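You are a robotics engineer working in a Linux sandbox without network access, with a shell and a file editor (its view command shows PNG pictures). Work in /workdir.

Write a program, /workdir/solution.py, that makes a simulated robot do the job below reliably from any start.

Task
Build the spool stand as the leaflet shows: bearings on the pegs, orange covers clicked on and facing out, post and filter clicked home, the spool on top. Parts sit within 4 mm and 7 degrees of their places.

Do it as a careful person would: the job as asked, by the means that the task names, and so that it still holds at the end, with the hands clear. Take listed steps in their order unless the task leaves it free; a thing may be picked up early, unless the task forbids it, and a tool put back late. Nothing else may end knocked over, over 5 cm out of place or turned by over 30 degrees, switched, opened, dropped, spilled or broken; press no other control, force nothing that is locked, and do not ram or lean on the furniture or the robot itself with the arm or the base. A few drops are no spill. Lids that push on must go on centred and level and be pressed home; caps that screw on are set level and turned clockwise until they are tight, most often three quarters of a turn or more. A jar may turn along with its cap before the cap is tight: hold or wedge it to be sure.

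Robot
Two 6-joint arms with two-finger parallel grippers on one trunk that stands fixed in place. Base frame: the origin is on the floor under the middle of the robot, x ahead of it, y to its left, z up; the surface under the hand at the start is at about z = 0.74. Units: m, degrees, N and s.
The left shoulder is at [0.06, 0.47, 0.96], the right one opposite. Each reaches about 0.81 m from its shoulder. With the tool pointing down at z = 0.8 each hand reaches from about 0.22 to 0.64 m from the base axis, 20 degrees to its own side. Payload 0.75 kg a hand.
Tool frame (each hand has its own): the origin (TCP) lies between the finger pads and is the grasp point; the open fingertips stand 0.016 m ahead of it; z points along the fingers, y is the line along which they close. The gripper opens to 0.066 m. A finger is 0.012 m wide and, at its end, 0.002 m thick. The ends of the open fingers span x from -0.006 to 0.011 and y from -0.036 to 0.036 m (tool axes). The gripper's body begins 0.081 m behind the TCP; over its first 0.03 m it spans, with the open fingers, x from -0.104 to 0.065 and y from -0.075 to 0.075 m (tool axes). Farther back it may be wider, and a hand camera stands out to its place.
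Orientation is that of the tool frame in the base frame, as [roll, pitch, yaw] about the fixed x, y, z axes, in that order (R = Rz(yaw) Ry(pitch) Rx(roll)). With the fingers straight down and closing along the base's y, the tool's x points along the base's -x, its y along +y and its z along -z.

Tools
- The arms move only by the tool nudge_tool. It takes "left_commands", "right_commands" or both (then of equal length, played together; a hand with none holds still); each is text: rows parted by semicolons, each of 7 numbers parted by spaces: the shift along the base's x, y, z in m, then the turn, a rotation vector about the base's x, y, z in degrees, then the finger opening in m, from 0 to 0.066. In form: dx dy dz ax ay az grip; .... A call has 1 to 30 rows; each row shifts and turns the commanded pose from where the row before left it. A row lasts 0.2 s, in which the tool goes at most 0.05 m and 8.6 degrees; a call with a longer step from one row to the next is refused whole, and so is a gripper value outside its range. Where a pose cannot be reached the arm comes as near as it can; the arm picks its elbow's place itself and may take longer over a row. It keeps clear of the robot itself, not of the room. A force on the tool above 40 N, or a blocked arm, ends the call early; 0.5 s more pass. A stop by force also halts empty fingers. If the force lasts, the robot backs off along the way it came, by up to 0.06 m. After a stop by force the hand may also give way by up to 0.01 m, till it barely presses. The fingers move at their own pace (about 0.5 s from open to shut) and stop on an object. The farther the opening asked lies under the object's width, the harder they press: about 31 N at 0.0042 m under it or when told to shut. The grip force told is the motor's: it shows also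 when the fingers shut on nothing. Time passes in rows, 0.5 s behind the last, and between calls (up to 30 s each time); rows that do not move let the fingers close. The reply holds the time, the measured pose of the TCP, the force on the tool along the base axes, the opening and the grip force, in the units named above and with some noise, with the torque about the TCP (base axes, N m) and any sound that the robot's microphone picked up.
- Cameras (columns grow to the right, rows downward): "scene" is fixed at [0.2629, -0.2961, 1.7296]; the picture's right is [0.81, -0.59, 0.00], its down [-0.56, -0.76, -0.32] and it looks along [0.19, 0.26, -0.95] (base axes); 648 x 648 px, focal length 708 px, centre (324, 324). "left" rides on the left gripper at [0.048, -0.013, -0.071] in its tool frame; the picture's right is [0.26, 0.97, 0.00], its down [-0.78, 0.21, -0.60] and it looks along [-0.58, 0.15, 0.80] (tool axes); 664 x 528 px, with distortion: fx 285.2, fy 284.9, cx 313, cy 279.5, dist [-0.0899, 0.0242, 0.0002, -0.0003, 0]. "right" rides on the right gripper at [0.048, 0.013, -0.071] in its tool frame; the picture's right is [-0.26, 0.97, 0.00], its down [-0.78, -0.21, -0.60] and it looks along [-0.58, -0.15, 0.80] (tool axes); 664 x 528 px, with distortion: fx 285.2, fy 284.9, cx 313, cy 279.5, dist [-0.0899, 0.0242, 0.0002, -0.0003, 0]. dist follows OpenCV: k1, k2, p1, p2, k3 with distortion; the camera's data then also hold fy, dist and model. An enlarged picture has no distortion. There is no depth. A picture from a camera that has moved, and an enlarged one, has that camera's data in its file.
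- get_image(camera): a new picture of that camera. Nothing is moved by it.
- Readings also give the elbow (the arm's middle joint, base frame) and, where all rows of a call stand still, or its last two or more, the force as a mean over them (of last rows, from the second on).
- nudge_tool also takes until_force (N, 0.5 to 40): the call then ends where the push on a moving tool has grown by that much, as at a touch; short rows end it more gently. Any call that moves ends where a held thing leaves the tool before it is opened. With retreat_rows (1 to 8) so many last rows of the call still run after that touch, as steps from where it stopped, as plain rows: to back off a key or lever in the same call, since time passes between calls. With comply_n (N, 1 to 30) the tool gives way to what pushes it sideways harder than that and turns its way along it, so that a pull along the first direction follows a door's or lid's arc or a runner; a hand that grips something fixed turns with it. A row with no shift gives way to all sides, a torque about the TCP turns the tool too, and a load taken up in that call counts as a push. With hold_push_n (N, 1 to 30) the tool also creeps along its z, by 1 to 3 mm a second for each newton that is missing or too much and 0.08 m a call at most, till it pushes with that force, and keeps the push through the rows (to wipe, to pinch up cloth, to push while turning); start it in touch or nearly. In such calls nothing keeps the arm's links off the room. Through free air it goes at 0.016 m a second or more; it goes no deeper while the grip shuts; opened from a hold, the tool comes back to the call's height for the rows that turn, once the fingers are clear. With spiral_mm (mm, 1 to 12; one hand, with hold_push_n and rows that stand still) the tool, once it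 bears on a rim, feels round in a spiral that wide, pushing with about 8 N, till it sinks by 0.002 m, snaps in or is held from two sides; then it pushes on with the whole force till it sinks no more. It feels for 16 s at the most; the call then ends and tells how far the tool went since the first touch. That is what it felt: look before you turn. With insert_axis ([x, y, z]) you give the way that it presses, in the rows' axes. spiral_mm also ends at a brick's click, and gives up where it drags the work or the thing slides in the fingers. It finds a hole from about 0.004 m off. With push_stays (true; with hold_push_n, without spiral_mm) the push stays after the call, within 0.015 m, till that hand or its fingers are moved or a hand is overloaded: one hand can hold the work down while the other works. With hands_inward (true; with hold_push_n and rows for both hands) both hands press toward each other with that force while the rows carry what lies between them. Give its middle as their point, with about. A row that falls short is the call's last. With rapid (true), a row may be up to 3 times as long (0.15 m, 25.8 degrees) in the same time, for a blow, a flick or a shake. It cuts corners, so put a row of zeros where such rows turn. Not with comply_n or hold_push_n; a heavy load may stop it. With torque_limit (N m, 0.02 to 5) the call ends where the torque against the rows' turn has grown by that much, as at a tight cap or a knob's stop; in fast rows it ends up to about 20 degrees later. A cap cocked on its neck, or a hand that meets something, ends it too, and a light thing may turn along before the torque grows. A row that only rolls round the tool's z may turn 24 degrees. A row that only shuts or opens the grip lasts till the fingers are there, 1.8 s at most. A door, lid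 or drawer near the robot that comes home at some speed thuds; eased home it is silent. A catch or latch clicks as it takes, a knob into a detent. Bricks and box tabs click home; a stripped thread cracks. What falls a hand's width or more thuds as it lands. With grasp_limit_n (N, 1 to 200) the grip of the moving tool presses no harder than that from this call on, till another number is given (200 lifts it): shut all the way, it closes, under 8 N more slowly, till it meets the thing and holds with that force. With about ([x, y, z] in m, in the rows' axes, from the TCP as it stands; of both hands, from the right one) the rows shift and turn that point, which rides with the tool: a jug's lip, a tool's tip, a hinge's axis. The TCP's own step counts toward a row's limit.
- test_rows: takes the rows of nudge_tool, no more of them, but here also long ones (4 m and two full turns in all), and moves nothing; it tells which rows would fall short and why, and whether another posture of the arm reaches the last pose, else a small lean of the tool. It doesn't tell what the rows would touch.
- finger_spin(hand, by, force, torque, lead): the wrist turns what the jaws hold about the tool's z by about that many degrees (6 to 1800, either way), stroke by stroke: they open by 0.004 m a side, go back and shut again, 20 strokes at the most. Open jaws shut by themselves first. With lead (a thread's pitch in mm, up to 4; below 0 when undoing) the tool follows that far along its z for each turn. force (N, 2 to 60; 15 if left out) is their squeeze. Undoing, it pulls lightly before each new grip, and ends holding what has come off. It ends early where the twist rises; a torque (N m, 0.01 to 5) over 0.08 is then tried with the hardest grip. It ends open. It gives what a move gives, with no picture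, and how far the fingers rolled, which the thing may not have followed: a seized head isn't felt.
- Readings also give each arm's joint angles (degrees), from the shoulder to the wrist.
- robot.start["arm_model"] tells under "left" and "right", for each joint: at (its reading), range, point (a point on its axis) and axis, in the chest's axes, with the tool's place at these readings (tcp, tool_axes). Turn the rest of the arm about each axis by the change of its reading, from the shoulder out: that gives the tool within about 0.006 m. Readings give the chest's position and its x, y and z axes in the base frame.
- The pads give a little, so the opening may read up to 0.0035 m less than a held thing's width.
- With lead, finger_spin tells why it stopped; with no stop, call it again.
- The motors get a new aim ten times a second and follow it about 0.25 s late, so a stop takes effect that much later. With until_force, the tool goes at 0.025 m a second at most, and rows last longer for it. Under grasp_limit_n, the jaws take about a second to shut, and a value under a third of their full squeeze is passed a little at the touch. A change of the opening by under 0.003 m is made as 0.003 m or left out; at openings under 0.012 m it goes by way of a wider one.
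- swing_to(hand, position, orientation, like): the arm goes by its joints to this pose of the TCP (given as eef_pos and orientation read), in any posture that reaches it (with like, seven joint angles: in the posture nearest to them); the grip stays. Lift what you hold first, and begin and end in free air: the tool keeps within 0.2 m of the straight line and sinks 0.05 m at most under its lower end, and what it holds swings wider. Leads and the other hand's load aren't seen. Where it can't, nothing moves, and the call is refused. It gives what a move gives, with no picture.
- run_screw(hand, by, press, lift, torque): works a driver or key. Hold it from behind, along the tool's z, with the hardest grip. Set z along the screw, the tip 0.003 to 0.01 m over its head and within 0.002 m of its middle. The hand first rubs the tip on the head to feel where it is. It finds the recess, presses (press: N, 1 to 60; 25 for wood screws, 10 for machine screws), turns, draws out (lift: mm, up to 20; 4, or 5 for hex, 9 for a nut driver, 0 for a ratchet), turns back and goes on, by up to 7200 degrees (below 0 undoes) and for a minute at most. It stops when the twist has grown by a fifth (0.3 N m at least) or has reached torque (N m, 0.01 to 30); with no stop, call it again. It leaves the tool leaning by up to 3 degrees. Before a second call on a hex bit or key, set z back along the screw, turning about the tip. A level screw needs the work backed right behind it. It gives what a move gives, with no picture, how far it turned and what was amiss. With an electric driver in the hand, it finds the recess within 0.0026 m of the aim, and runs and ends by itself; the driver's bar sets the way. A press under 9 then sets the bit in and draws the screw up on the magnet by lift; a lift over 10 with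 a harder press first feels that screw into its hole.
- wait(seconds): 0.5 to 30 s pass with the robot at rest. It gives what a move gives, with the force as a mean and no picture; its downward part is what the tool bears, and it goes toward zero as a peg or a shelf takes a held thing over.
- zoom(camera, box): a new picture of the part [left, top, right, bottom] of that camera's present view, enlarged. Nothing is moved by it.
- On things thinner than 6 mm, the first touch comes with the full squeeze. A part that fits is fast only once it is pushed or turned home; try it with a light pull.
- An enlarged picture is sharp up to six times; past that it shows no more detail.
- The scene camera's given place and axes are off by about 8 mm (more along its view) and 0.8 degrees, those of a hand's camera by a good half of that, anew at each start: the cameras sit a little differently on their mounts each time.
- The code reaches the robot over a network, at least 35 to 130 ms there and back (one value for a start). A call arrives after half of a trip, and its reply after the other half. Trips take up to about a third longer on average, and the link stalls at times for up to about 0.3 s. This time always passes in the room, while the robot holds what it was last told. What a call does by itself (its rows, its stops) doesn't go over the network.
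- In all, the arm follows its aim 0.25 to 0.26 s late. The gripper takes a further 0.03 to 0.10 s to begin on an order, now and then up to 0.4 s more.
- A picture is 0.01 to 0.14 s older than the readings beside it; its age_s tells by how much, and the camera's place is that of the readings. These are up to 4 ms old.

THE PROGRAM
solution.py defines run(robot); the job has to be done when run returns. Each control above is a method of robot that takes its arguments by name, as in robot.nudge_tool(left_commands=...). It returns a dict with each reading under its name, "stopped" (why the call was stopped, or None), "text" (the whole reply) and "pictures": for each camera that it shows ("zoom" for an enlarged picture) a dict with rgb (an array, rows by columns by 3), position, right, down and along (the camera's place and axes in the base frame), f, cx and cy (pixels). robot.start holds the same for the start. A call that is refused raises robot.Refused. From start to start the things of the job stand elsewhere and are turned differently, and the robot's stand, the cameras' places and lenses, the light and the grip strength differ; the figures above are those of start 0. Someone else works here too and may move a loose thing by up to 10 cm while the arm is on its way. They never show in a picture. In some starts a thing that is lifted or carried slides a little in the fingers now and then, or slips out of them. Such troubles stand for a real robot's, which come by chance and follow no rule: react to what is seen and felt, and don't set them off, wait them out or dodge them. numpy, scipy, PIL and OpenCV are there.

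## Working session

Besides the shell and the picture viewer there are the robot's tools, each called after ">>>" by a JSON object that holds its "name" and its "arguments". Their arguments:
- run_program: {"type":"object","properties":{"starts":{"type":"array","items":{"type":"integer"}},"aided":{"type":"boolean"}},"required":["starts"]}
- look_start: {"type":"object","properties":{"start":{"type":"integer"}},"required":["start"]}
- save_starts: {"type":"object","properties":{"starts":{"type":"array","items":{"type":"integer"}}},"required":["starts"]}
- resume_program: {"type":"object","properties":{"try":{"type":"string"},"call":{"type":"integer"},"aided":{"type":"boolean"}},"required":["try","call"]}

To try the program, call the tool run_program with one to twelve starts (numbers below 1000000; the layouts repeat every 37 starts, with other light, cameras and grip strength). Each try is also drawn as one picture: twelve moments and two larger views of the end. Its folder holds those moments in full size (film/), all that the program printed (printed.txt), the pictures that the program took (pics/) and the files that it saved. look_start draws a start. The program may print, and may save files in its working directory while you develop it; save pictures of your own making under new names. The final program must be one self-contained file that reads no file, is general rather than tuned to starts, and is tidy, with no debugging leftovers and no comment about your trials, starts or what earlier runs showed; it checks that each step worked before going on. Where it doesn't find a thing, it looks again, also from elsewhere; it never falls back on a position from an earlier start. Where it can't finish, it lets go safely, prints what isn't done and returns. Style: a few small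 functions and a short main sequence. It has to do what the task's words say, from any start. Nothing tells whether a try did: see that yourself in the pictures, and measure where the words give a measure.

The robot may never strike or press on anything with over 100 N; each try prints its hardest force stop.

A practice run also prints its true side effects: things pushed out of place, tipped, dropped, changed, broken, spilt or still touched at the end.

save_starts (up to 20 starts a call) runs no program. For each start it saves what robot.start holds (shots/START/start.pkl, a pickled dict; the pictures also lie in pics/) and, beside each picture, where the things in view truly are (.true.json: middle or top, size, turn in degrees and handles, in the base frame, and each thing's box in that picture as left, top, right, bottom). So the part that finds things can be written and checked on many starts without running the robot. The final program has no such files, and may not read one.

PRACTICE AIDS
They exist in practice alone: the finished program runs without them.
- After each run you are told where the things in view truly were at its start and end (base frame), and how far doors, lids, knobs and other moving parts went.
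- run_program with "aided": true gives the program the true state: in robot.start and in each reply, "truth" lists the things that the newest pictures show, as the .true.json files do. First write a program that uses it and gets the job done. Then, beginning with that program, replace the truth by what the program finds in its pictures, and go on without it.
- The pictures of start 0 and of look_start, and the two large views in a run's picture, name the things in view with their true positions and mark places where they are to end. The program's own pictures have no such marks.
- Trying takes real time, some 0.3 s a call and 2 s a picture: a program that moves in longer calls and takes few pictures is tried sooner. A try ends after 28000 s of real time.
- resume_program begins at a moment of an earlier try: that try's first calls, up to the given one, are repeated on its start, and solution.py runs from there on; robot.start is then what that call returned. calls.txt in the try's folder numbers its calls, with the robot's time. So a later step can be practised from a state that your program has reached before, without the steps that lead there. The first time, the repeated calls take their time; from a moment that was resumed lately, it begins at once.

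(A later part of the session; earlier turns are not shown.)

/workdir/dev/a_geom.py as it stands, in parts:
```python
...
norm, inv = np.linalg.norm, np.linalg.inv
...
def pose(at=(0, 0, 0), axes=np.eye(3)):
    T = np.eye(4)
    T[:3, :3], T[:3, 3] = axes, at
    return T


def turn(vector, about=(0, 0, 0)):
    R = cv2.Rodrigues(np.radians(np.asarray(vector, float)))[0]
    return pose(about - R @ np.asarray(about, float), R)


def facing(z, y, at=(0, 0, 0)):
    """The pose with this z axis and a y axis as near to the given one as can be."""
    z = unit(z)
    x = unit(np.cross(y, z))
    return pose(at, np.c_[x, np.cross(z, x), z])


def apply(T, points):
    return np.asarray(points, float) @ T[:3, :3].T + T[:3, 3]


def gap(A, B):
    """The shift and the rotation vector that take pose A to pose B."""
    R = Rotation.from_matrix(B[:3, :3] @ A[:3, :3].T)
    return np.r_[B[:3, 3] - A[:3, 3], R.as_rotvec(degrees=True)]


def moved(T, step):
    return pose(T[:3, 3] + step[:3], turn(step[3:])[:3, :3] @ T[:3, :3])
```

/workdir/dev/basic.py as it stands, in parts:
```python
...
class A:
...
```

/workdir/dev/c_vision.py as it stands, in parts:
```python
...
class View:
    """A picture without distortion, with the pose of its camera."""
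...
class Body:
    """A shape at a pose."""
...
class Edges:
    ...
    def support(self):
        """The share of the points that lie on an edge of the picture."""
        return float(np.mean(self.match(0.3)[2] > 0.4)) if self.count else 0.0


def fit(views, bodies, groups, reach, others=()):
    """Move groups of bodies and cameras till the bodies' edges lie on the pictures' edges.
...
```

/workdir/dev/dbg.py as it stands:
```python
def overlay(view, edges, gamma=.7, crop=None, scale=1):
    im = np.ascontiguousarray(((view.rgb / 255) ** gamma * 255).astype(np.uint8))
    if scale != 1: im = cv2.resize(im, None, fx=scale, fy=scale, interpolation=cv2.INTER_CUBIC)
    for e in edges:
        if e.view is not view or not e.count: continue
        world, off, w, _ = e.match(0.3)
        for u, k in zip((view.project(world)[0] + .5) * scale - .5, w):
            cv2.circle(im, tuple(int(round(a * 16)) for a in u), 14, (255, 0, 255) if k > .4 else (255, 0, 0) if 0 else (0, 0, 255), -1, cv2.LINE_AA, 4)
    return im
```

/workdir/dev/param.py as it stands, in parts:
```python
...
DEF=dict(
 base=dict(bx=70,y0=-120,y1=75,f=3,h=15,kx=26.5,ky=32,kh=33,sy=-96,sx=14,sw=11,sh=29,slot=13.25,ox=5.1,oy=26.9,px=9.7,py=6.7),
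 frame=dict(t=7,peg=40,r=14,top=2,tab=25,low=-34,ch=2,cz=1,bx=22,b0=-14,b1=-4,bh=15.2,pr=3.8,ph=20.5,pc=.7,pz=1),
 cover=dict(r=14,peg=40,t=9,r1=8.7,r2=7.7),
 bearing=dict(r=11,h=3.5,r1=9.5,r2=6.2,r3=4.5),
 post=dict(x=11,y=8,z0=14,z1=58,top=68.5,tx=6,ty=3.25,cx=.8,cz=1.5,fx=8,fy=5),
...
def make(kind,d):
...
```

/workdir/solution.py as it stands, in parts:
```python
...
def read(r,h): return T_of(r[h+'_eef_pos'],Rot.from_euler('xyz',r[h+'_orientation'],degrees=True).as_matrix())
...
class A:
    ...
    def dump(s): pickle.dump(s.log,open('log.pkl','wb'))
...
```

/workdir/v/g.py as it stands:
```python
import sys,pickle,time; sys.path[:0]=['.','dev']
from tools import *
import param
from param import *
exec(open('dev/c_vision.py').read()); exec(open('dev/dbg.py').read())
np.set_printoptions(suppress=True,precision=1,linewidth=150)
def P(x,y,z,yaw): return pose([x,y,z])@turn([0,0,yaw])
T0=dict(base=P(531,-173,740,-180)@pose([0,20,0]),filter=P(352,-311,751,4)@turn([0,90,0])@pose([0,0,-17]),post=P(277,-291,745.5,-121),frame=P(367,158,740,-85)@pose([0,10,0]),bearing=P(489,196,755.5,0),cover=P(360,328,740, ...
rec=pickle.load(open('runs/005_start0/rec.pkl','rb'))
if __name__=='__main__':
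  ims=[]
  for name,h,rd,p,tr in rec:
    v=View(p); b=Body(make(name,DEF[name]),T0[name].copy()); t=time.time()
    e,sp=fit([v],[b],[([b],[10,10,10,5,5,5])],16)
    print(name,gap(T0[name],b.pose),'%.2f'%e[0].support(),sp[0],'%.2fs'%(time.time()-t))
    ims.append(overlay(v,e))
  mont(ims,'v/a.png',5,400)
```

View /workdir/v/a.png

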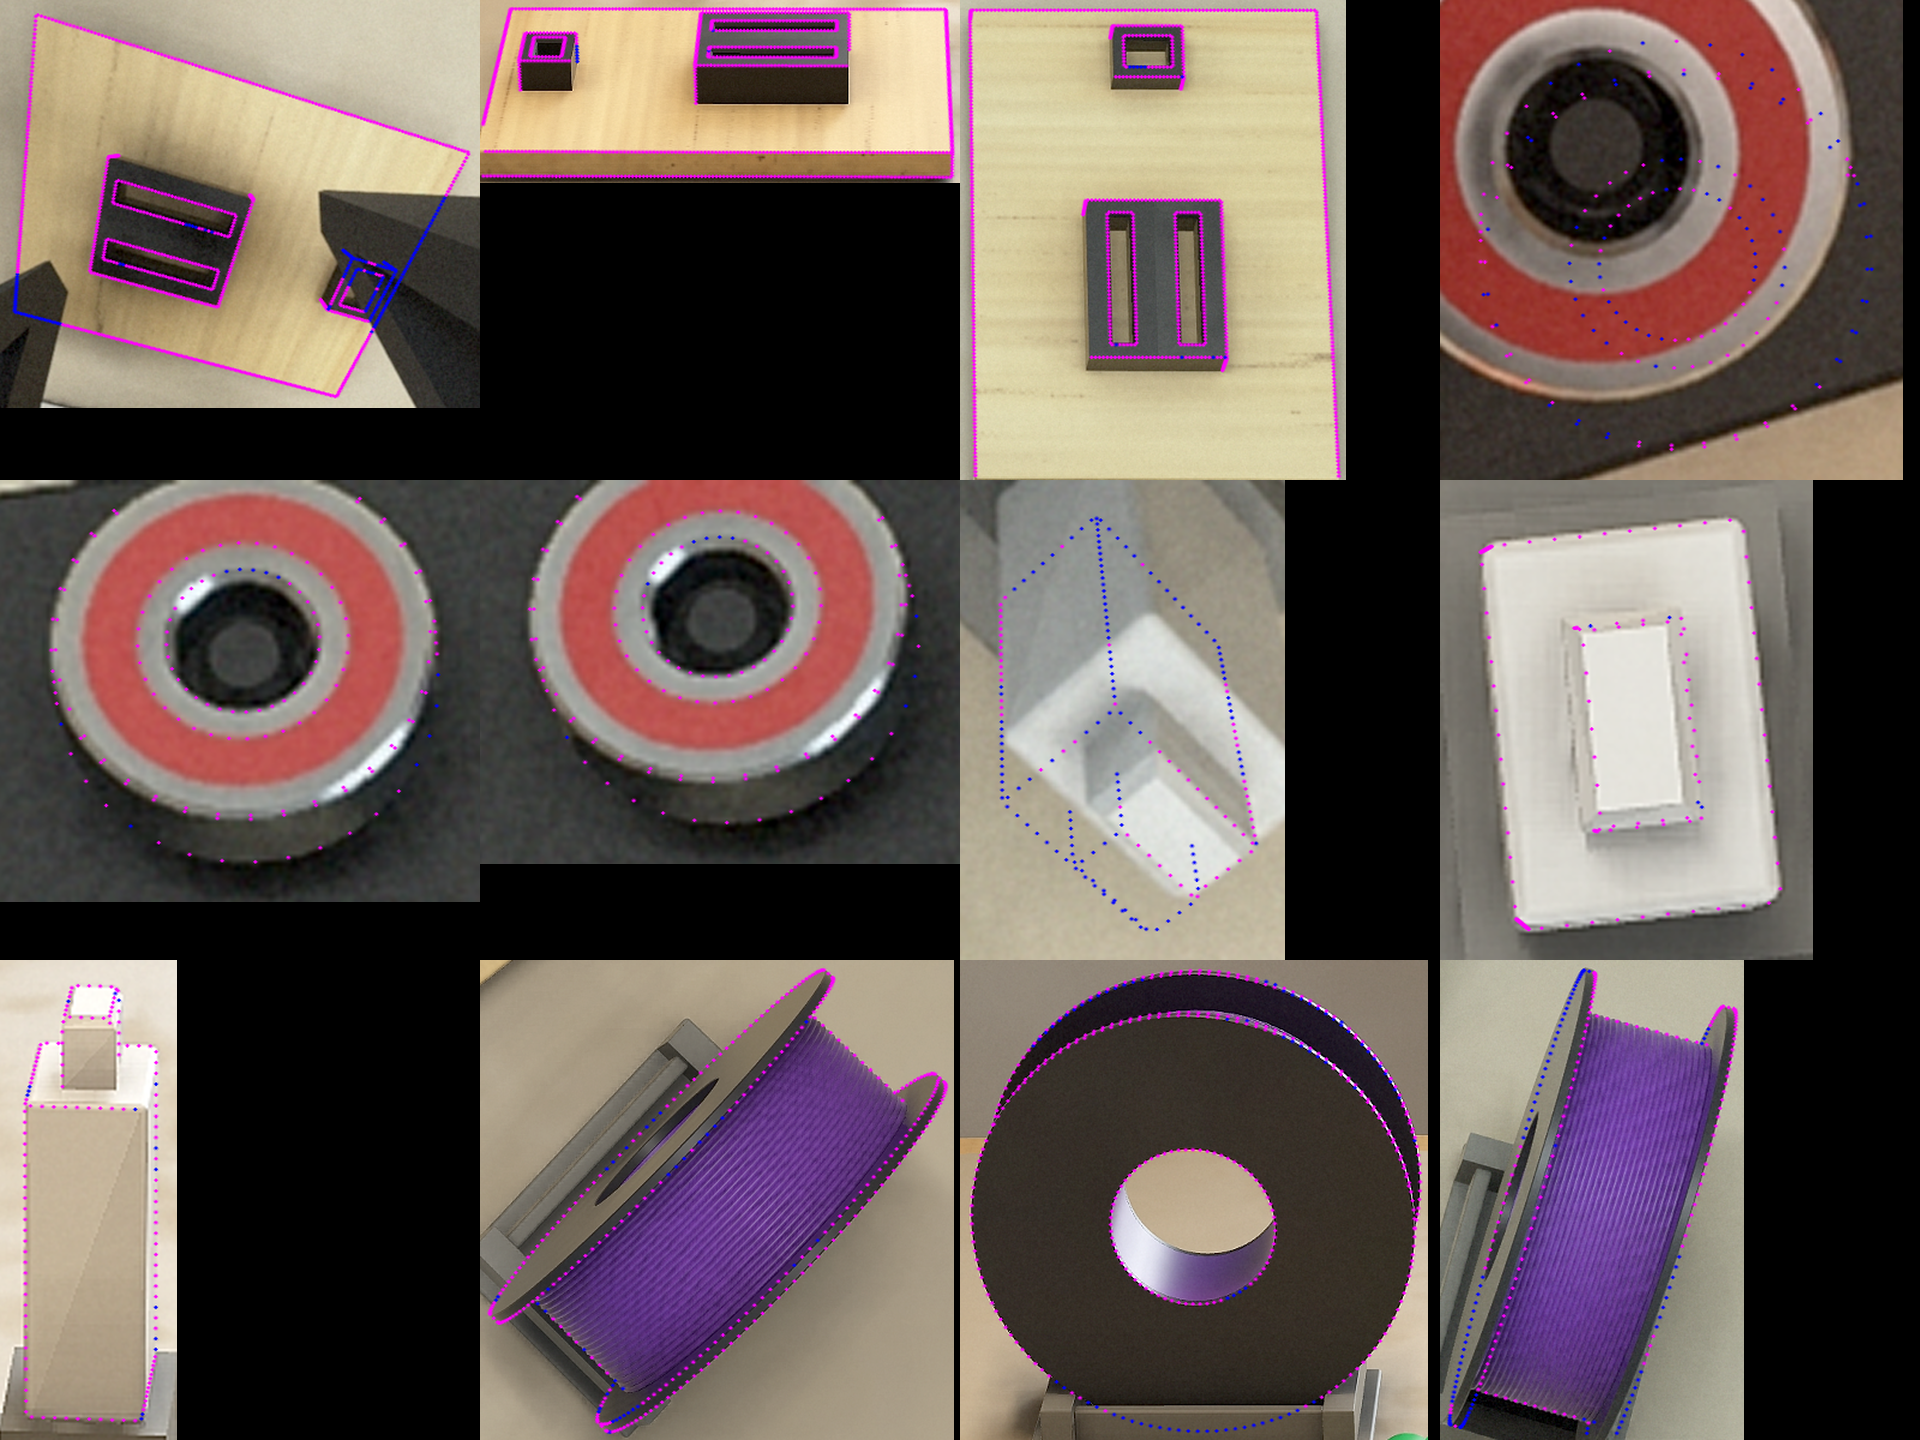

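```bash
cd /workdir; cat > dev/kin.py <<'EOF'
LIMITS = np.array([[-175, 175], [-104, 70], [2, 178], [-175, 175], [-105, 126], [-175, 175]], float)
UPPER, BEND, FORE, HAND = 305.94, 11.31, 300.0, 199.8
TOOL0 = pose(HAND * X, np.c_[-Z, Y, X])
def chain(side, q):
    s = side
    T = [pose([60, -470 * s, 960]) @ turn(s * q[0] * Z)]
    T.append(T[-1] @ turn(q[1] * Y))
    T.append(T[-1] @ pose([60, 0, 300]) @ turn((q[2] - 90) * Y))
    T.append(T[-1] @ turn(s * q[3] * X))
    T.append(T[-1] @ pose(FORE * X) @ turn(q[4] * Y))
    T.append(T[-1] @ turn(s * q[5] * X))
    return T + [T[-1] @ TOOL0]
def fk(side, q): return chain(side, q)[-1]
def ik(side, T):
    s = side
    w = T[:3, 3] - HAND * T[:3, 2] - [60, -470 * s, 960]
    d = norm(w)
    if not 150 < d < UPPER + FORE - 1: return None
    az = np.degrees(np.arctan2(w[1], w[0]))
    q1 = np.degrees(np.arccos(w[2] / d) - np.arccos((UPPER ** 2 + d * d - FORE ** 2) / (2 * UPPER * d))) - BEND
    q2 = 180 + BEND - np.degrees(np.arccos((UPPER ** 2 + FORE ** 2 - d * d) / (2 * UPPER * FORE)))
    R = (turn(az * Z) @ turn((q1 + q2 - 90) * Y)).T[:3, :3] @ T[:3, :3] @ TOOL0[:3, :3].T
    q = np.r_[s * az, q1, q2, np.degrees([s * np.arctan2(R[1, 0], -R[2, 0]), np.arccos(np.clip(R[0, 0], -1, 1)), s * np.arctan2(R[0, 1], R[0, 2])])]
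    return q if ((q > LIMITS[:, 0]) & (q < LIMITS[:, 1])).all() else None
def reading(r, h): return pose(1000 * np.array(r[h + '_eef_pos']), Rotation.from_euler('xyz', r[h + '_orientation'], degrees=True).as_matrix())
def joints(r, h): return np.delete(r[h + '_joint angles'], 2)
SIDE = {'left': -1, 'right': 1}
EOF
cat > v/k.py <<'EOF'
import sys; sys.path[:0]=['.','dev','v']
from g import *
exec(open('dev/kin.py').read())
np.set_printoptions(suppress=True,precision=2,linewidth=150)
for name,h,rd,p,tr in rec[::2]:
    T=reading(rd,h); q=joints(rd,h); print(h,gap(fk(SIDE[h],q),T),ik(SIDE[h],T)-q, (inv(T)@View(p).pose)[:3,3])
for name,h,rd,p,tr in (rec[0],rec[-1]): print((inv(reading(rd,h))@View(p).pose).round(4).tolist())
EOF
python3 v/k.py
cat dev/a_geom.py dev/kin.py > solution.py; cat >> solution.py <<'EOF'
import pickle
def run(robot):
    rng=np.random.default_rng(1); rec=[]
    last=robot.start; cmd={h:reading(last,h) for h in SIDE}
    def go(h,qs):
        nonlocal last
        s=SIDE[h]; rows=[]
        for q1 in qs:
            q0=ik(s,cmd[h]); n=int(abs(q1-q0).max()/4)+1
            for i in range(n):
                T=fk(s,q0+(q1-q0)*(i+1)/n); d=gap(cmd[h],T); cmd[h]=T
                m=int(max(norm(d[:3])/45,norm(d[3:])/8))+1
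                rows+=[' '.join('%.6f'%v for v in (*d[:3]/1e3/m,*d[3:]/m,.066))]*m
        while rows:
            last=robot.nudge_tool(**{h+'_commands':';'.join(rows[:30])}); rows=rows[30:]
            if last['stopped']: print(last['stopped'])
    def shot(h,tag):
        before={k:v for k,v in last.items() if k!='pictures'}
        r=robot.zoom(camera=h,box=[0,0,664,528]); rec.append((tag,h,before,r['pictures']['zoom'],ik(SIDE[h],cmd[h])))
    B=np.array([383,-115,760.])
    for h in ('right','left'):
        s=SIDE[h]; o='left' if h=='right' else 'right'
        go(o,[np.array([0,-10,70,0,100,0.])])
        n=0
        while n<24:
            z=turn(rng.normal(0,22,3))[:3,:3]@-Z; T=facing(z,rng.normal(0,1,3)); d=rng.uniform(130,220)
            T[:3,3]=B-T[:3,:3]@[-.4*d+rng.normal(0,20),rng.normal(0,20),d]
            q=ik(s,T)
            if q is None or T[2,3]<915 or T[0,3]>520 or T[0,3]<230 or q[4]<25 or abs(q[3])>100 or abs(q[5])>150 or abs(T[1,3])>330 or z[2]>-.7: continue
            n+=1; go(h,[q]); shot(h,'r')
            if n%8==0:
                for sg in (1,-1):
                    go(h,[q+sg*3*np.array([1,1,-1,1,-1,1]),q]); shot(h,'b%d'%sg)
    pickle.dump(rec,open('rec.pkl','wb'))
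EOF
```

```text
right [-0.38  0.48  0.48  0.02 -0.04  0.08] [ 0.07 -0.1   0.09 -0.01 -0.04 -0.01] [ 48.51  13.06 -69.92]
right [-0.58 -0.32  0.25 -0.01  0.02 -0.01] [ 0.   -0.22  0.37  0.01 -0.13  0.02] [ 48.16  12.86 -70.1 ]
right [-0.43 -0.04 -0.03  0.    0.04 -0.01] [ 0.01 -0.03  0.07  0.03 -0.   -0.  ] [ 48.32  13.04 -70.11]
right [-0.36 -0.89  0.28  0.    0.01 -0.07] [-0.09 -0.15  0.16  0.   -0.01 -0.02] [ 48.61  13.29 -69.84]
right [ 0.03  0.18  0.33  0.04 -0.06  0.04] [ 0.02 -0.07 -0.    0.02  0.01 -0.04] [ 48.55  13.11 -69.93]
left [-0.35 -0.22  0.47 -0.08 -0.03 -0.02] [ 0.03 -0.11  0.09  0.07 -0.05 -0.04] [ 48.25 -14.25 -71.9 ]
left [-0.7   0.07  0.33 -0.04  0.09  0.04] [ 0.01 -0.1   0.11  0.12  0.03 -0.02] [ 48.1  -14.16 -71.75]
left [-0.44  0.24 -0.15 -0.   -0.02  0.05] [ 0.01 -0.05  0.15 -0.06 -0.11  0.11] [ 48.32 -14.22 -72.12]
left [-0.89  0.3  -0.02 -0.03  0.12  0.02] [-0.06 -0.08  0.12 -0.    0.1  -0.01] [ 48.34 -13.86 -71.79]
[[-0.256, -0.7754, -0.5772, 48.5088], [0.9667, -0.2058, -0.1524, 13.0638], [-0.0006, -0.597, 0.8023, -69.916], [0.0, 0.0, 0.0, 1.0]]
[[0.2576, -0.7752, -0.5768, 48.3374], [0.9662, 0.206, 0.1547, -13.8552], [-0.0011, -0.5972, 0.8021, -71.7859], [0.0, 0.0, 0.0, 1.0]]
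```

>>> {"name": "run_program", "arguments": {"starts": [11]}}

```text
start 11: the program ran to its end; ended at 361 s after 147 calls; force stops 0; side effects: none; picture: runs/006_start11/film.png
truly, at the start (base frame, m): stand base middle [0.383, -0.115, 0.756], turned 89.0 degrees; roller frame middle [0.536, 0.338, 0.75], turned 112.0 degrees; ball bearing middle [0.49, 0.225, 0.755], turned -90.0 degrees; ball bearing middle [0.49, 0.173, 0.755], turned -90.0 degrees; roller frame middle [0.552, 0.086, 0.75], turned 94.0 degrees; ball bearing middle [0.49, 0.121, 0.755], turned -90.0 degrees; ball bearing middle [0.49, 0.069, 0.755], turned -90.0 degrees; small spool middle [0.47, -0.326, 0.817], turned -1.0 degrees; frame cover middle [0.392, 0.089, 0.744], turned 51.0 degrees; frame cover middle [0.302, 0.197, 0.744], turned 150.0 degrees; guide post middle [0.301, -0.276, 0.78], turned -96.0 degrees; dust filter middle [0.399, -0.254, 0.751], turned -16.0 degrees; post holder middle [0.301, -0.276, 0.749], turned -96.0 degrees; bearing rack middle [0.49, 0.147, 0.748], turned -90.0 degrees; spool chock middle [0.47, -0.326, 0.75], turned -91.0 degrees
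truly, at the end (base frame, m): stand base middle [0.383, -0.115, 0.756], turned 89.0 degrees; roller frame middle [0.536, 0.338, 0.75], turned 112.0 degrees; ball bearing middle [0.49, 0.225, 0.755], turned -90.0 degrees; ball bearing middle [0.49, 0.173, 0.755], turned -90.0 degrees; roller frame middle [0.552, 0.086, 0.75], turned 94.0 degrees; ball bearing middle [0.49, 0.121, 0.755], turned -90.0 degrees; ball bearing middle [0.49, 0.069, 0.755], turned -90.0 degrees; small spool middle [0.47, -0.326, 0.817], turned -1.0 degrees; frame cover middle [0.392, 0.089, 0.744], turned 51.0 degrees; frame cover middle [0.302, 0.197, 0.744], turned 150.0 degrees; guide post middle [0.301, -0.276, 0.78], turned -96.0 degrees; dust filter middle [0.399, -0.254, 0.751], turned -16.0 degrees; post holder middle [0.301, -0.276, 0.749], turned -96.0 degrees; bearing rack middle [0.49, 0.147, 0.748], turned -90.0 degrees; spool chock middle [0.47, -0.326, 0.75], turned -91.0 degrees
```

```bash
cd /workdir; python3 - <<'EOF'
s=open('dev/param.py').read()
s=s.replace("y0=-120,y1=75,f=3,h=15,kx=26.5,ky=32,kh=33,sy=-96,sx=14,sw=11,sh=29","y0=-119.8,y1=74.9,f=3.5,h=15,kx=26.5,ky=32,kh=33.4,sy=-96.3,sx=14,sw=11,sh=29.4")
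open('dev/param.py','w').write(s)
EOF
cat > v/cal.py <<'EOF'
import sys; sys.path[:0]=['.','dev','v']
from g import *
exec(open('dev/kin.py').read())
np.set_printoptions(suppress=True,precision=2,linewidth=170)
rec=pickle.load(open('runs/006_start11/rec.pkl','rb'))
B=P(383,-115,740,89)@pose([0,22.5,0]); S=make('base',DEF['base'])
out=[]; ims=[]
guess={'left':np.zeros(6),'right':np.zeros(6)}
for tag,h,rd,p,qc in rec:
    best=None; T=reading(rd,h)
    for k in range(12):
        v=View(p); V0=v.pose.copy(); tcp=Body(None,T.copy())
        st=guess[h]+(k>0)*np.random.randn(6)*[6,6,4,1.5,1.5,3]
        tcp.pose=moved(T,st); v.pose=tcp.pose@inv(T)@V0
        b=Body(S,B.copy()); e,sp=fit([v],[b],[([tcp,v],[10,10,10,5,5,5])],20)
        sc=e[0].support() if e else 0
        if best is None or sc>best[0]: best=(sc,v,tcp,e,sp)
        if k>2 and best[0]>.7: break
    sc,v,tcp,e,sp=best; g=gap(T,tcp.pose)
    if sc>.6: guess[h]=g
    print(tag,h,'%.2f'%sc,g,joints(rd,h),(joints(rd,h)-qc))
    out.append((tag,h,rd,V0,v.pose,sc,qc)); ims.append(overlay(v,e))
pickle.dump(out,open('v/cal.pkl','wb'))
EOF
python3 v/cal.py
```

```text
r right 0.75 [-0.96 -3.37 15.24  2.29  2.39 -4.39] [ 30.2  27.3  72.3  15.7  93.4 -26.1] [-0.48 -0.09 -0.7   0.84  0.94  0.04]
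r right 0.83 [-0.84 -6.44 10.96  3.1   2.1  -5.61] [ 35.2  18.8  92.6   7.5  68.8 -73.7] [-0.51  1.77 -1.61  1.03  2.57 -0.34]
r right 0.73 [-8.73 -2.23  8.29  1.2   3.68 -4.8 ] [ 70.9  26.5  73.3 -10.9  94.3  61.6] [ 0.03 -0.78  0.91  0.03 -0.5  -0.21]
r right 0.91 [ -3.97 -15.13   2.33   4.17   2.49  -5.07] [ 66.1  21.3  94.9 -40.5  66.6 -77.1] [-0.    1.69 -2.2   2.03  2.41 -2.15]
r right 0.81 [-2.   -5.98 13.55  3.24  3.99 -5.1 ] [ 40.6   7.3 105.6  21.   60.8  22.2] [-0.09  0.79 -0.52  0.05  0.63 -0.36]
r right 0.80 [-6.43 -6.04  7.36  2.13  4.54 -5.81] [ 65.1   7.6 108.3 -10.1  50.1  79.7] [ 0.07 -0.99  0.17 -0.16  0.57  0.23]
r right 0.91 [ 0.55 -8.63  7.89  3.87  3.09 -5.96] [  51.     4.5  116.   -13.1   39.5 -136. ] [ 0.42  1.22 -1.98  0.28  3.76  0.17]
r right 0.79 [-2.57 -1.97 10.1   3.28  4.13 -5.04] [ 54.8  20.7  86.4  -3.5  59.3 132.3] [ 0.39 -0.33  0.21 -1.62  0.99  0.87]
b1 right 0.77 [-2.74 -2.08 10.01  3.32  4.   -5.11] [ 54.8  22.2  85.8  -3.1  58.9 132.7] [ 0.39  1.17 -0.39 -1.22  0.59  1.27]
b-1 right 0.80 [-2.8  -2.03  9.67  3.26  4.02 -5.06] [ 54.8  21.1  86.   -3.7  59.7 132.7] [ 0.39  0.07 -0.19 -1.82  1.39  1.27]
r right 0.84 [ -9.01 -10.45   5.16   2.87   2.78  -4.97] [ 63.1  21.8  84.5 -18.6  82.5  -0.1] [-0.58 -0.81  0.3   1.21  0.48 -0.91]
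r right 0.78 [-4.11 -5.65 10.47  2.96  2.8  -5.06] [ 39.8  13.5  93.3   2.6  72.8 -25.3] [-0.6   0.72 -0.49  1.06  1.37 -0.88]
r right 0.81 [-2.18  0.46 13.15  3.25  3.77 -4.11] [ 46.2  29.4  64.4   7.7  80.  122.9] [ 0.22 -0.15 -0.04 -1.37  0.93  0.7 ]
r right 0.94 [ 1.82 -1.67  8.41  3.37  2.3  -4.01] [  48.9   47.8   43.2   -9.8   96.3 -145.4] [-0.08  2.28 -4.12 -0.35  4.22 -0.2 ]
r right 0.79 [-6.36 -9.71  3.74  2.68  2.6  -5.35] [ 63.6   5.8 106.5 -30.7  68.2 -58.7] [-0.71  1.33 -2.19  2.22  2.52 -2.42]
r right 0.71 [ -0.56 -10.04   7.97   4.1    2.42  -5.66] [  43.3   10.7  104.4   -6.6   50.7 -106.9] [ 0.07 -0.01 -1.21  0.35  3.31 -0.39]
r right 0.85 [ -1.41 -16.46   2.79   3.78   2.9   -5.75] [ 67.9   7.8 119.3 -51.5  46.3 -80.7] [ 0.01  1.05 -1.85  3.39  2.37 -3.14]
r right 0.87 [-2.5  -4.4   4.68  3.26  2.6  -3.99] [  61.    33.1   62.8  -23.5   83.9 -129.9] [ 0.11  1.05 -1.84 -0.01  2.73 -0.76]
b1 right 0.87 [-2.41 -4.7   5.01  3.38  2.55 -4.05] [  60.8   35.2   61.5  -23.2   84.  -129.8] [-0.09  3.15 -3.14  0.29  2.83 -0.66]
b-1 right 0.90 [-3.19 -5.4   4.96  3.66  2.5  -4.  ] [  61.    33.3   62.6  -23.6   84.6 -129.7] [ 0.11  1.25 -2.04 -0.11  3.43 -0.56]
r right 0.87 [ 1.47 -4.91 16.65  3.96  3.77 -4.94] [36.4 21.6 90.6 29.1 62.8 71.4] [ 0.47  0.53  0.24 -1.09 -0.25  0.86]
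r right 0.86 [-4.43 -3.21 10.78  2.35  2.39 -4.57] [ 42.6  21.7  76.   -0.1  88.7 -38.6] [-0.7   0.33 -0.91  1.34  1.78 -0.11]
r right 0.85 [-2.74 -6.45 13.3   3.32  3.07 -4.67] [37.1 27.  76.1 14.5 82.3  0.2] [-0.3  -0.52  0.09  0.8   0.71 -0.35]
r right 0.88 [-1.34 -3.73  6.67  3.39  2.53 -3.75] [  59.5   41.4   49.6  -17.9   93.6 -136. ] [ 0.1   1.68 -2.92 -0.26  3.57 -0.17]
r right 0.78 [-3.8  -0.35 12.83  2.68  4.04 -4.39] [54.3 31.6 62.4  3.1 90.5 91.8] [ 0.55  1.3  -0.49 -0.98  0.2   0.46]
r right 0.67 [-3.89 -8.18  8.28  3.22  2.35 -5.51] [ 45.6  15.7  96.2  -6.6  66.5 -57.8] [-0.4   1.6  -1.7   1.62  2.47 -1.28]
r right 0.76 [-0.91 -0.5  14.61  3.03  4.28 -4.61] [ 48.   27.9  72.1  11.7  72.8 104.7] [ 0.47 -0.48  0.41 -1.55  0.26  1.19]
r right 0.95 [-0.75 -0.92 16.06  2.05  3.34 -4.44] [41.7 37.  65.  18.4 92.9 38.9] [ 0.19 -0.85  1.26  0.2  -0.52  0.53]
b1 right 0.96 [-0.33 -0.27 16.26  1.98  3.24 -4.57] [41.6 38.8 64.3 18.7 92.4 39.2] [ 0.09  0.95  0.56  0.5  -1.02  0.83]
b-1 right 0.97 [-1.1  -1.66 16.06  2.24  3.35 -4.4 ] [41.4 36.9 65.2 18.2 93.3 38.4] [-0.11 -0.95  1.46 -0.   -0.12  0.03]
r left 0.71 [-2.32 -3.77 -0.74 -1.82  1.08  1.75] [ 71.4  35.2  67.4 -33.   66.8 -48.8] [-0.51  0.25 -0.49  2.08  1.16 -2.02]
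r left 0.82 [-4.2  -0.73  0.48 -1.97  1.6   1.77] [  63.5   31.4   76.5  -19.    38.5 -122.2] [ 0.24  2.31 -1.99  0.87  2.94 -0.82]
r left 0.82 [ 2.86 -0.29  3.39 -0.23  1.56  1.63] [46.4 48.7 44.9 34.2 81.7 48.6] [ 0.13 -0.8   2.12 -0.44 -1.27 -0.46]
r left 0.83 [-3.18 -5.6   4.1  -1.31  0.79  2.34] [ 52.3  33.2  69.5  10.2  65.4 -80.2] [-0.59  2.36 -1.55  1.31  1.99 -0.77]
r left 0.77 [ 0.86 -4.89  6.39 -0.52  1.77  2.06] [ 71.7  38.8  57.8 -20.   72.4   6.1] [-0.29 -0.15  0.85  0.95 -0.43 -1.25]
r left 0.83 [ 2.41  3.39  1.84 -1.25  2.11  1.57] [59.7 50.3 36.4 12.8 81.7 84.7] [ 0.45  0.02  0.44 -1.4   0.11  0.48]
r left 0.74 [-2.21 -4.52 -0.24 -1.57  0.79  1.73] [ 67.   43.3  49.3 -20.1  81.7 -47.9] [-0.58  2.19 -1.46  1.68  1.42 -1.21]
r left 0.84 [ 2.29  1.09  3.26 -0.49  1.76  1.61] [47.4 42.3 51.9 29.9 73.8 73. ] [ 0.33  0.87  0.94 -0.97 -0.15  0.38]
b1 left 0.85 [ 1.94  0.95  3.41 -0.5   1.72  1.64] [47.  42.6 51.9 30.4 73.1 73.2] [-0.07  1.17  0.94 -0.47 -0.85  0.58]
b-1 left 0.83 [ 2.19  1.05  3.08 -0.47  1.87  1.61] [47.5 40.5 53.8 29.7 72.9 72.8] [ 0.43 -0.93  2.84 -1.17 -1.05  0.18]
r left 0.85 [-5.3  -1.6  -1.34 -2.22  1.11  1.5 ] [ 71.5  50.1  41.2 -26.1  74.2 -89. ] [-0.2   1.39 -2.35  1.54  2.71 -1.38]
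r left 0.78 [ 3.   -5.28  4.8  -0.85  1.13  2.16] [ 47.2  31.5  76.4  18.9  61.  -36.3] [-0.45  1.52 -0.27  0.76  0.9  -1.11]
r left 0.72 [ 2.07 -3.49  6.26 -0.42  1.85  1.64] [ 77.5  41.9  48.4 -21.1  93.2  18.1] [-0.09 -0.84  1.76  0.71 -1.06 -0.79]
r left 0.74 [ 3.58  1.31  3.36 -0.95  2.06  1.74] [72.9 46.6 40.2 -7.1 88.3 67. ] [ 0.24 -1.05  2.56 -0.49 -0.92  0.01]
r left 0.74 [ 3.57  1.33  3.97 -0.93  2.27  2.02] [72.8 33.7 67.5 -8.6 63.4 76.9] [ 0.57  1.34  0.39 -0.77 -0.09  0.23]
r left 0.81 [ 3.67 -3.46  4.79 -0.46  1.66  1.78] [59.7 47.1 42.3  5.  80.5 15.5] [-0.   -1.03  2.8   0.03 -1.39  0.21]
r left 0.86 [-5.32 -1.42  6.24 -1.67  0.75  2.3 ] [  44.3   47.2   48.4   20.7   65.1 -135.3] [-0.    2.44 -2.36 -0.55  2.74  0.42]
r left 0.76 [-2.05 -5.14  0.91 -1.12  0.51  1.7 ] [ 61.   57.5  24.8  -6.1  99.6 -40.3] [-0.38 -0.07  0.78  1.22  0.2  -0.81]
b1 left 0.75 [-1.84 -4.99  0.68 -1.17  0.5   1.71] [ 60.8  59.4  23.6  -6.   99.7 -39.6] [-0.58  1.83 -0.42  1.32  0.3  -0.11]
b-1 left 0.76 [-2.12 -4.96  0.48 -1.11  0.48  1.63] [ 61.1  59.6  20.7  -6.5 102.  -40.4] [-0.28  2.03 -3.32  0.82  2.6  -0.91]
r left 0.76 [ 2.05  0.66  1.76 -0.5   2.28  1.91] [ 74.3  50.5  39.5 -15.5  72.2 112.4] [ 0.34  1.71  0.36 -0.93  0.26  0.38]
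r left 0.89 [-5.57  1.15 -1.13 -2.44  1.48  1.57] [  68.    38.9   55.9  -18.6   61.1 -127.1] [ 0.12  2.71 -2.26  0.95  2.9  -1.07]
r left 0.85 [-1.49  4.19  0.95 -1.92  2.13  1.76] [ 60.8  36.3  67.8  15.7  48.8 141.9] [ 0.53  1.52 -0.85 -2.09  1.61  1.49]
r left 0.77 [-3.08 -5.54  3.9  -1.29  0.6   2.22] [ 49.4  37.6  58.    7.2  72.8 -71.6] [-0.05  0.54 -0.52  1.12  1.66 -0.28]
r left 0.84 [-0.81 -5.32  3.89 -0.82  1.42  1.82] [ 73.   46.6  47.  -21.   81.1 -18.9] [-0.21 -0.1   0.5   1.41  0.2  -1.23]
r left 0.90 [-6.01  0.87 -0.84 -2.41  1.39  1.65] [  66.5   44.2   50.2  -14.    63.5 -128.7] [ 0.16  3.31 -3.26  0.27  3.31 -0.38]
r left 0.73 [ 2.54 -4.27  5.96 -0.54  1.57  2.08] [62.2 27.3 78.9  2.4 61.1  1.9] [-0.01  1.08  0.39  0.64 -0.2  -0.98]
r left 0.67 [ 3.33  2.1   1.81 -0.8   1.68  1.49] [ 59.3  49.8  29.2  12.  100.5  62.3] [ 0.44 -1.13  2.62 -0.8  -1.44 -0.18]
b1 left 0.62 [ 3.16  1.9   1.87 -0.92  1.72  1.5 ] [ 59.   52.   27.6  12.6 100.9  62.8] [ 0.14  1.07  1.02 -0.2  -1.04  0.32]
b-1 left 0.66 [ 3.    1.98  1.65 -0.84  1.7   1.5 ] [ 59.3  50.3  28.9  11.9 100.8  62.1] [ 0.44 -0.63  2.32 -0.9  -1.14 -0.38]
```

```bash
cd /workdir; cat > v/cal2.py <<'EOF'
import sys; sys.path[:0]=['.','dev','v']
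from g import *
exec(open('dev/kin.py').read())
np.set_printoptions(suppress=True,precision=2,linewidth=170)
from scipy.optimize import least_squares
out=pickle.load(open('v/cal.pkl','rb'))
AX=[Z,Y,Y,X,Y,X]
def gravity(s,q):
    T=chain(s,q); M=[(1,.8,[20,0,200]),(2,.32,[100,0,0]),(3,.41,[250,0,0]),(4,.12,[40,0,0]),(5,.65,[100,0,15])]
    return np.array([sum(m*9.81e-3*np.cross(apply(T[k],c)-T[j][:3,3],-Z)@(T[j][:3,:3]@AX[j]) for k,m,c in M if k>=j)*(s if j in(0,3,5) else 1) for j in range(6)])
def model(s,q,tau,p,opt):
    dq=p[:6].copy(); k=15
    if 'g' in opt: dq+=p[k:k+6]*tau; k+=6
    if 'b' in opt: dq+=p[k:k+6]*np.tanh(tau/.05); k+=6
    if 'k' in opt: dq+=p[k:k+6]*(q-[55,30,70,0,70,0])/57; k+=6
    if 's' in opt: dq+=p[k:k+6]*np.sin(np.radians(q))+p[k+6:k+12]*np.cos(np.radians(q)); k+=12
    T=fk(s,q+dq)
    if 'l' in opt:
        C=chain(s,q+dq); A=np.eye(4)
        for j in range(6): A=A@C[j]@moved(np.eye(4),p[k:k+6]*[1,1,1,.2,.2,.2])@inv(C[j]); k+=6
        T=A@T
    return T
for h in SIDE:
  s=SIDE[h]; D=[(ik(s,reading(rd,h)),reading(rd,h),V0,V) for tag,hh,rd,V0,V,sc,qc in out if hh==h]
  taus=[gravity(s,d[0]) for d in D]
  for opt in ('','g','gb','gk','gs','gl'):
    n=15+sum(dict(g=6,b=6,k=6,s=12,l=36)[o] for o in opt)
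    def res(p,raw=False):
        r=[]
        for (q,T,V0,V),tau in zip(D,taus):
            Vm=model(s,q,tau,p,opt)@moved(np.eye(4),p[6:12])@inv(T)@V0
            Vt=pose([p[12],p[13],0])@turn([0,0,p[14]],[383,-115,0])@V
            back=inv(V0)@T
            r.append(gap(Vm@back,Vt@back))
        r=np.array(r)
        return r if raw else np.r_[(r*[1,1,1,3,3,3]).ravel()/.4,p/np.r_[[3]*6,3,3,3,1,1,1,.4,.4,.4,[2]*(n-15)]]
    p=least_squares(res,np.zeros(n)).x; r=res(p,True)
    print(h,opt,'rms',r.std(0),'dq',p[:6],'mount',p[6:12],'fid',p[12:15]); 
    if opt: print('      ',p[15:])
EOF
python3 v/cal2.py
```

```text
left  rms [0.44 0.93 1.47 0.33 0.23 0.15] dq [-0.36 -0.35 -0.13  1.56  0.01  1.27] mount [-5.25  1.2   1.45 -0.39  0.37 -0.14] fid [ 0.62 -1.11 -0.09]
left g rms [0.48 0.91 1.42 0.32 0.16 0.15] dq [-0.37 -1.4   2.14  1.58 -0.01  1.26] mount [-5.52  1.19  3.08 -0.4   0.39 -0.14] fid [ 0.38 -0.67 -0.09]
       [ 0.    0.09 -0.55  0.93  0.65  3.65]
left gb rms [0.45 0.9  1.42 0.32 0.17 0.15] dq [-0.37 -0.97  1.45  1.58  0.01  1.26] mount [-5.5   1.18  3.17 -0.4   0.4  -0.14] fid [ 0.4  -0.71 -0.1 ]
       [ 0.    0.09 -0.55  0.61  0.76  0.09 -0.   -0.43  0.64  0.08 -0.01  0.27]
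left gk rms [0.51 0.92 1.37 0.31 0.17 0.14] dq [-0.43  0.43 -0.89  1.56  0.27  1.28] mount [-5.87  1.14  5.98 -0.4   0.44 -0.14] fid [ 0.15 -0.25 -0.08]
       [-0.   -0.21  0.32  0.26  0.21  4.67  0.55  1.24  0.06 -0.43 -0.13 -0.01]
left gs rms [0.52 0.88 1.35 0.31 0.17 0.14] dq [ 1.1  -1.47 -0.31  1.42 -0.39  1.3 ] mount [-5.94  1.14  6.22 -0.41  0.44 -0.14] fid [ 0.11 -0.18 -0.09]
       [ 0.   -0.03  0.61  0.27 -0.32  4.14 -1.01  0.79 -1.35 -0.44  0.65  0.01 -1.27  0.08 -0.99  0.15  0.46 -0.07]
left gl rms [0.5  0.81 1.2  0.3  0.16 0.09] dq [ 0.21  0.53  2.19  1.29 -0.58  1.38] mount [-3.48  0.49  1.44 -0.35  0.55 -0.15] fid [ 0.18 -0.28 -0.2 ]
       [-0.   -0.05 -0.65  1.02  1.14  0.01 -1.08  0.18 -0.31 -1.4   0.05 -0.02  0.75  0.18  4.46 -0.56  0.05 -0.28 -0.8   0.17  4.1  -0.11  0.2   2.46 -0.8   1.52  0.11 -0.12
 -0.17 -1.37  0.63  1.52 -4.15 -0.12 -0.05  0.55  0.64  0.22  1.55 -0.12 -0.64  0.43]
right  rms [0.64 1.31 0.53 0.35 0.13 0.1 ] dq [-1.75 -0.73  0.68  4.43 -0.21  2.66] mount [ 3.9   0.58 -7.26  0.19  0.41  0.3 ] fid [ 1.46  1.74 -0.78]
right g rms [0.64 1.31 0.51 0.35 0.14 0.1 ] dq [-1.75 -0.95  1.02  4.43 -0.22  2.66] mount [ 3.86  0.55 -7.1   0.19  0.42  0.3 ] fid [ 1.27  1.54 -0.76]
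       [-0.    0.02 -0.08  0.11 -0.07 -1.06]
right gb rms [0.64 1.31 0.51 0.35 0.14 0.1 ] dq [-1.75 -0.65  0.71  4.43 -0.22  2.66] mount [ 3.86  0.56 -7.11  0.19  0.41  0.3 ] fid [ 1.27  1.54 -0.76]
       [-0.    0.02 -0.08 -0.05 -0.08  0.03  0.   -0.29  0.31  0.03  0.   -0.09]
right gk rms [0.63 1.32 0.51 0.35 0.14 0.11] dq [-1.73 -2.02  1.76  4.43 -0.11  2.63] mount [ 3.69  0.52 -6.13  0.2   0.42  0.29] fid [ 0.93  1.15 -0.73]
       [-0.    0.15 -0.28  0.09  0.01 -1.24  0.28 -0.54 -0.01 -0.   -0.07 -0.02]
right gs rms [0.61 1.27 0.53 0.35 0.14 0.11] dq [-2.92 -1.41  2.95  4.23 -0.63  2.65] mount [ 3.61  0.59 -6.24  0.19  0.4   0.29] fid [ 0.88  1.1  -0.73]
       [-0.    0.48 -0.83  0.15  0.43 -2.11  1.13 -3.28  0.78  0.07  0.5  -0.05  0.51 -1.66  0.21  0.21  0.11 -0.12]
right gl rms [0.5  1.12 0.45 0.33 0.12 0.1 ] dq [-0.73 -0.85 -0.42  4.37  0.33  2.57] mount [ 2.59  0.52 -4.72  0.24  0.21  0.29] fid [ 0.01  0.12 -0.56]
       [ 0.    0.07  0.13 -0.56  0.47  0.35 -3.39 -0.84  3.72 -1.13 -0.08 -0.07 -0.63 -0.85 -2.92  0.86 -0.08 -2.55  1.51 -0.87 -5.57  0.39 -0.04 -2.1   1.51 -0.28  1.23  0.39
 -1.25  0.73 -2.1  -0.28 -1.23  0.23  0.03  1.43 -2.1   0.23 -1.14  0.23  0.97 -0.03]
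```

```bash
cd /workdir; cat > v/cal3.py <<'EOF'
import sys; sys.path[:0]=['.','dev','v']
src=open('v/cal2.py').read(); exec(src[:src.index('for h in SIDE')])
for h in SIDE:
    s=SIDE[h]; D=[(ik(s,reading(rd,h)),reading(rd,h),V0,V,qc) for tag,hh,rd,V0,V,sc,qc in out if hh==h]
    taus=[gravity(s,d[0]) for d in D]; N=len(D)
    def res(p,raw=False):
        r=[]; E=p[15:].reshape(N,6)
        for (q,T,V0,V,qc),e in zip(D,E):
            Vm=fk(s,q+p[:6]+e)@moved(np.eye(4),p[6:12])@inv(T)@V0
            Vt=pose([p[12],p[13],0])@turn([0,0,p[14]],[383,-115,0])@V
            r.append(gap(Vm@inv(V0)@T,Vt@inv(V0)@T))
        r=np.array(r)
        return r if raw else np.r_[(r*[1,1,1,3,3,3]).ravel()/.3,p[:15]/np.r_[[3]*6,5,5,5,1,1,1,.4,.4,.4],E.ravel()/.2]
    p=least_squares(res,np.zeros(15+6*N)).x; E=p[15:].reshape(N,6)
    print(h,p[:15],'sd',E.std(0),res(p,True).std(0))
    for i in np.argsort([t[3] for t in taus])[::2]: print(E[i],'tau',taus[i][1:],'q-qc',(D[i][0]-D[i][4]).round(1))
EOF
python3 v/cal3.py
```

```text
left [-0.49 -1.11  0.14  1.73  0.5   0.92 -6.82  0.61  7.35 -0.47  0.34 -0.1   0.37 -0.61 -0.33] sd [0.17 0.15 0.2  0.23 0.24 0.27] [0.17 0.42 0.19 0.23 0.11 0.09]
[-0.03 -0.03  0.18 -0.43 -0.01  0.43] tau [ 8.88  3.7  -0.32  0.09  0.04] q-qc [ 0.1 -0.9  2.2 -0.5 -1.3 -0.3]
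[ 0.11 -0.   -0.04 -0.5   0.01  0.53] tau [ 8.56  3.75 -0.25  0.14  0.03] q-qc [-0.   1.   1.1 -0.6 -1.   0.6]
[ 0.06  0.07 -0.1  -0.42  0.08  0.51] tau [ 8.43  3.76 -0.24  0.15  0.03] q-qc [ 0.5 -1.   3.  -1.2 -1.1  0.2]
[-0.29  0.21 -0.16 -0.08  0.01 -0.11] tau [ 7.8   3.66 -0.2   0.15 -0.02] q-qc [-0.7  2.3 -1.5  1.3  2.1 -0.8]
[-0.01 -0.14  0.34  0.09 -0.21 -0.06] tau [ 8.1   3.72 -0.09  0.23  0.01] q-qc [ 0.5  1.4 -0.8 -2.1  1.6  1.5]
[-0.11  0.05  0.13  0.1  -0.14  0.08] tau [ 8.83  3.57 -0.06  0.05  0.01] q-qc [ 0.4 -0.8  2.4 -0.9 -1.2 -0.3]
[-0.06 -0.05  0.34  0.17 -0.15  0.03] tau [ 8.99  3.73 -0.06  0.14  0.02] q-qc [ 0.4 -0.1  0.5 -1.5  0.1  0.5]
[-0.17 -0.25 -0.06  0.12  0.48 -0.32] tau [ 7.35  3.69 -0.02  0.24  0.  ] q-qc [-0.   1.   0.5  0.7 -0.3 -1. ]
[-0.01  0.1   0.04 -0.1  -0.15  0.06] tau [ 9.2   3.61  0.01  0.05 -0.01] q-qc [-0.4 -0.3  1.2  1.2 -0.1 -0.8]
[ 0.16  0.   -0.18  0.16  0.15 -0.25] tau [ 7.75  3.75  0.07  0.31 -0.03] q-qc [ 0.2  2.2 -1.9  0.9  3.  -0.8]
[ 0.1  -0.04  0.14  0.11 -0.3  -0.  ] tau [ 8.36  3.8   0.13  0.21 -0.01] q-qc [ 0.1  2.6 -2.1  1.   2.9 -1. ]
[ 0.08 -0.14  0.17  0.24 -0.08  0.04] tau [8.73 3.68 0.17 0.1  0.  ] q-qc [ 0.2 -1.2  2.8 -0.5 -1.   0.1]
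[ 0.14 -0.08  0.2   0.1  -0.23  0.01] tau [ 9.01  3.76  0.2   0.15 -0.02] q-qc [-0.2  1.3 -2.2  1.6  2.7 -1.3]
[ 0.18 -0.2  -0.31  0.32  0.59 -0.33] tau [ 8.34  3.79  0.22  0.21 -0.03] q-qc [-0.3 -0.3  0.9  0.9 -0.5 -1.2]
[ 0.52  0.46 -0.55 -0.19  0.17  0.31] tau [9.03 3.76 0.26 0.17 0.04] q-qc [ 0.4  1.5  0.7 -1.   0.1  0.5]
right [-1.77 -0.91  0.93  4.44 -0.28  2.53  3.97  0.93 -6.97  0.2   0.43  0.28  0.96  1.18 -0.66] sd [0.19 0.17 0.3  0.16 0.22 0.28] [0.17 0.32 0.16 0.19 0.09 0.07]
[ 0.1   0.02 -0.22 -0.14  0.09  0.18] tau [ 7.13  3.47 -0.22 -0.07  0.03] q-qc [-0.5 -0.2 -0.5  0.9  0.8  0.1]
[-0.39 -0.21  0.56  0.32 -0.32 -0.63] tau [ 7.17  3.53 -0.16  0.03  0.02] q-qc [-0.3 -0.6  0.1  0.8  0.7 -0.4]
[ 0.06  0.06 -0.05 -0.1  -0.07  0.01] tau [ 7.94  3.38 -0.16 -0.11  0.01] q-qc [ 0.1  0.9  0.7  0.4 -1.1  0.9]
[-0.06 -0.06  0.2   0.01 -0.05 -0.25] tau [ 7.81  3.4  -0.15 -0.11  0.01] q-qc [-0.1 -1.2  1.7 -0.  -0.3  0.1]
[-0.19  0.07 -0.2   0.06  0.09 -0.27] tau [ 5.92  3.52 -0.07  0.09  0.  ] q-qc [-0.6  0.6 -0.3  1.1  1.3 -0.8]
[ 0.02  0.12 -0.21  0.01  0.17  0.1 ] tau [ 7.3   3.59 -0.04  0.06  0.01] q-qc [ 0.4 -0.6  0.5 -1.7  0.3  1.3]
[ 0.22  0.04 -0.03 -0.16  0.09  0.15] tau [ 7.44  3.6  -0.01  0.02  0.  ] q-qc [ 0.2 -0.2  0.  -1.4  0.9  0.7]
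[ 0.02  0.1  -0.19  0.1   0.05  0.02] tau [ 4.75  3.26  0.04  0.16 -0.01] q-qc [ 0.5  1.1 -1.9  0.2  3.8  0.3]
[ 0.08  0.08 -0.08  0.01  0.05  0.19] tau [ 8.54  3.42  0.06 -0.16  0.02] q-qc [-0.1  2.1 -4.  -0.4  4.2 -0.2]
[ 0.08  0.14 -0.23 -0.06  0.17  0.08] tau [6.6  3.53 0.1  0.1  0.02] q-qc [ 0.4 -0.5  0.4 -1.7  1.   1. ]
[ 0.19 -0.09  0.21 -0.06 -0.05  0.27] tau [ 8.19  3.46  0.15 -0.12  0.03] q-qc [ 0.1  1.6 -2.9 -0.2  3.6 -0.2]
[ 0.26  0.07  0.04 -0.21  0.01  0.29] tau [ 7.79  3.49  0.2  -0.07  0.03] q-qc [-0.   3.1 -2.9  0.3  2.8 -0.6]
[ 0.3   0.17 -0.06 -0.27  0.07  0.28] tau [ 7.64  3.51  0.2  -0.06  0.02] q-qc [ 0.1  0.9 -1.7  0.1  2.7 -0.8]
[ 0.07  0.25 -0.6  -0.04  0.47  0.12] tau [ 7.01  3.42  0.21 -0.12 -0.03] q-qc [ 0.1 -0.9  1.  -0.  -0.5 -0.1]
[-0.13 -0.06  0.02 -0.09 -0.2   0.12] tau [ 4.85  3.02  0.26 -0.05 -0.  ] q-qc [ 0.   0.9 -1.8  3.4  2.3 -3.1]
```

```bash
cd /workdir; sed -i 's/pose(\[60, -470 \* s, 960\])/pose([59.7, -470 * s, 960.2])/; s/\[60, -470 \* s, 960\]$/[59.7, -470 * s, 960.2]/' dev/kin.py; cat dev/a_geom.py dev/kin.py > solution.py; cat >> solution.py <<'EOF'
import pickle
def run(robot):
    rng=np.random.default_rng(1); rec=[]
    last=robot.start; cmd={h:reading(last,h) for h in SIDE}
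    def go(h,qs,tag='',rest=0):
        nonlocal last
        s=SIDE[h]; rows=[]
        for q1 in qs:
            q0=ik(s,cmd[h]); n=int(abs(q1-q0).max()/4)+1
            for i in range(n):
                T=fk(s,q0+(q1-q0)*(i+1)/n); d=gap(cmd[h],T); cmd[h]=T
                m=int(max(norm(d[:3])/45,norm(d[3:])/8))+1
                rows+=[' '.join('%.6f'%v for v in (*d[:3]/1e3/m,*d[3:]/m,.03))]*m
        rows+=['0 0 0 0 0 0 .03']*rest
        while rows:
            last=robot.nudge_tool(**{h+'_commands':';'.join(rows[:30])}); rows=rows[30:]
            if last['stopped']: print(last['stopped'])
        rec.append((tag,qs[-1],ik(s,reading(last,h)),joints(last,h),last[h+'_ft_force']))
        return rec[-1][2]
    h='right'; s=1
    T=facing(-Z,Y,[400,-120,900]); q0=ik(s,T)
    go(h,[q0],'go')
    for j in range(6):
        qc=q0.copy()
        for sg,n in ((1,7),(-1,14),(1,7)):
            for i in range(n):
                qc=qc+sg*np.eye(6)[j]*(.25 if j==0 else .4); go(h,[qc],'j%d'%j)
    for k in range(6):
        Tt=moved(T,rng.normal(0,1,6)*[3,3,3,1,1,1]); qt=ik(s,Tt); rec.append(('target',qt,qt,qt,0))
        q=rec[-2][2]
        for i in range(8):
            qc=qc+(qt-q)*.8; q=go(h,[qc],'s')
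    for k in range(4):
        qc=q0+rng.normal(0,3,6); go(h,[qc],'away')
        A=np.array([1,2,-2,1.5,1.5,1.5])
        go(h,[q0+A*(-1)**i*(1-i/14) for i in range(15)],'dither')
    pickle.dump(rec,open('rec.pkl','wb'))
EOF
```

```text
(no output)
```

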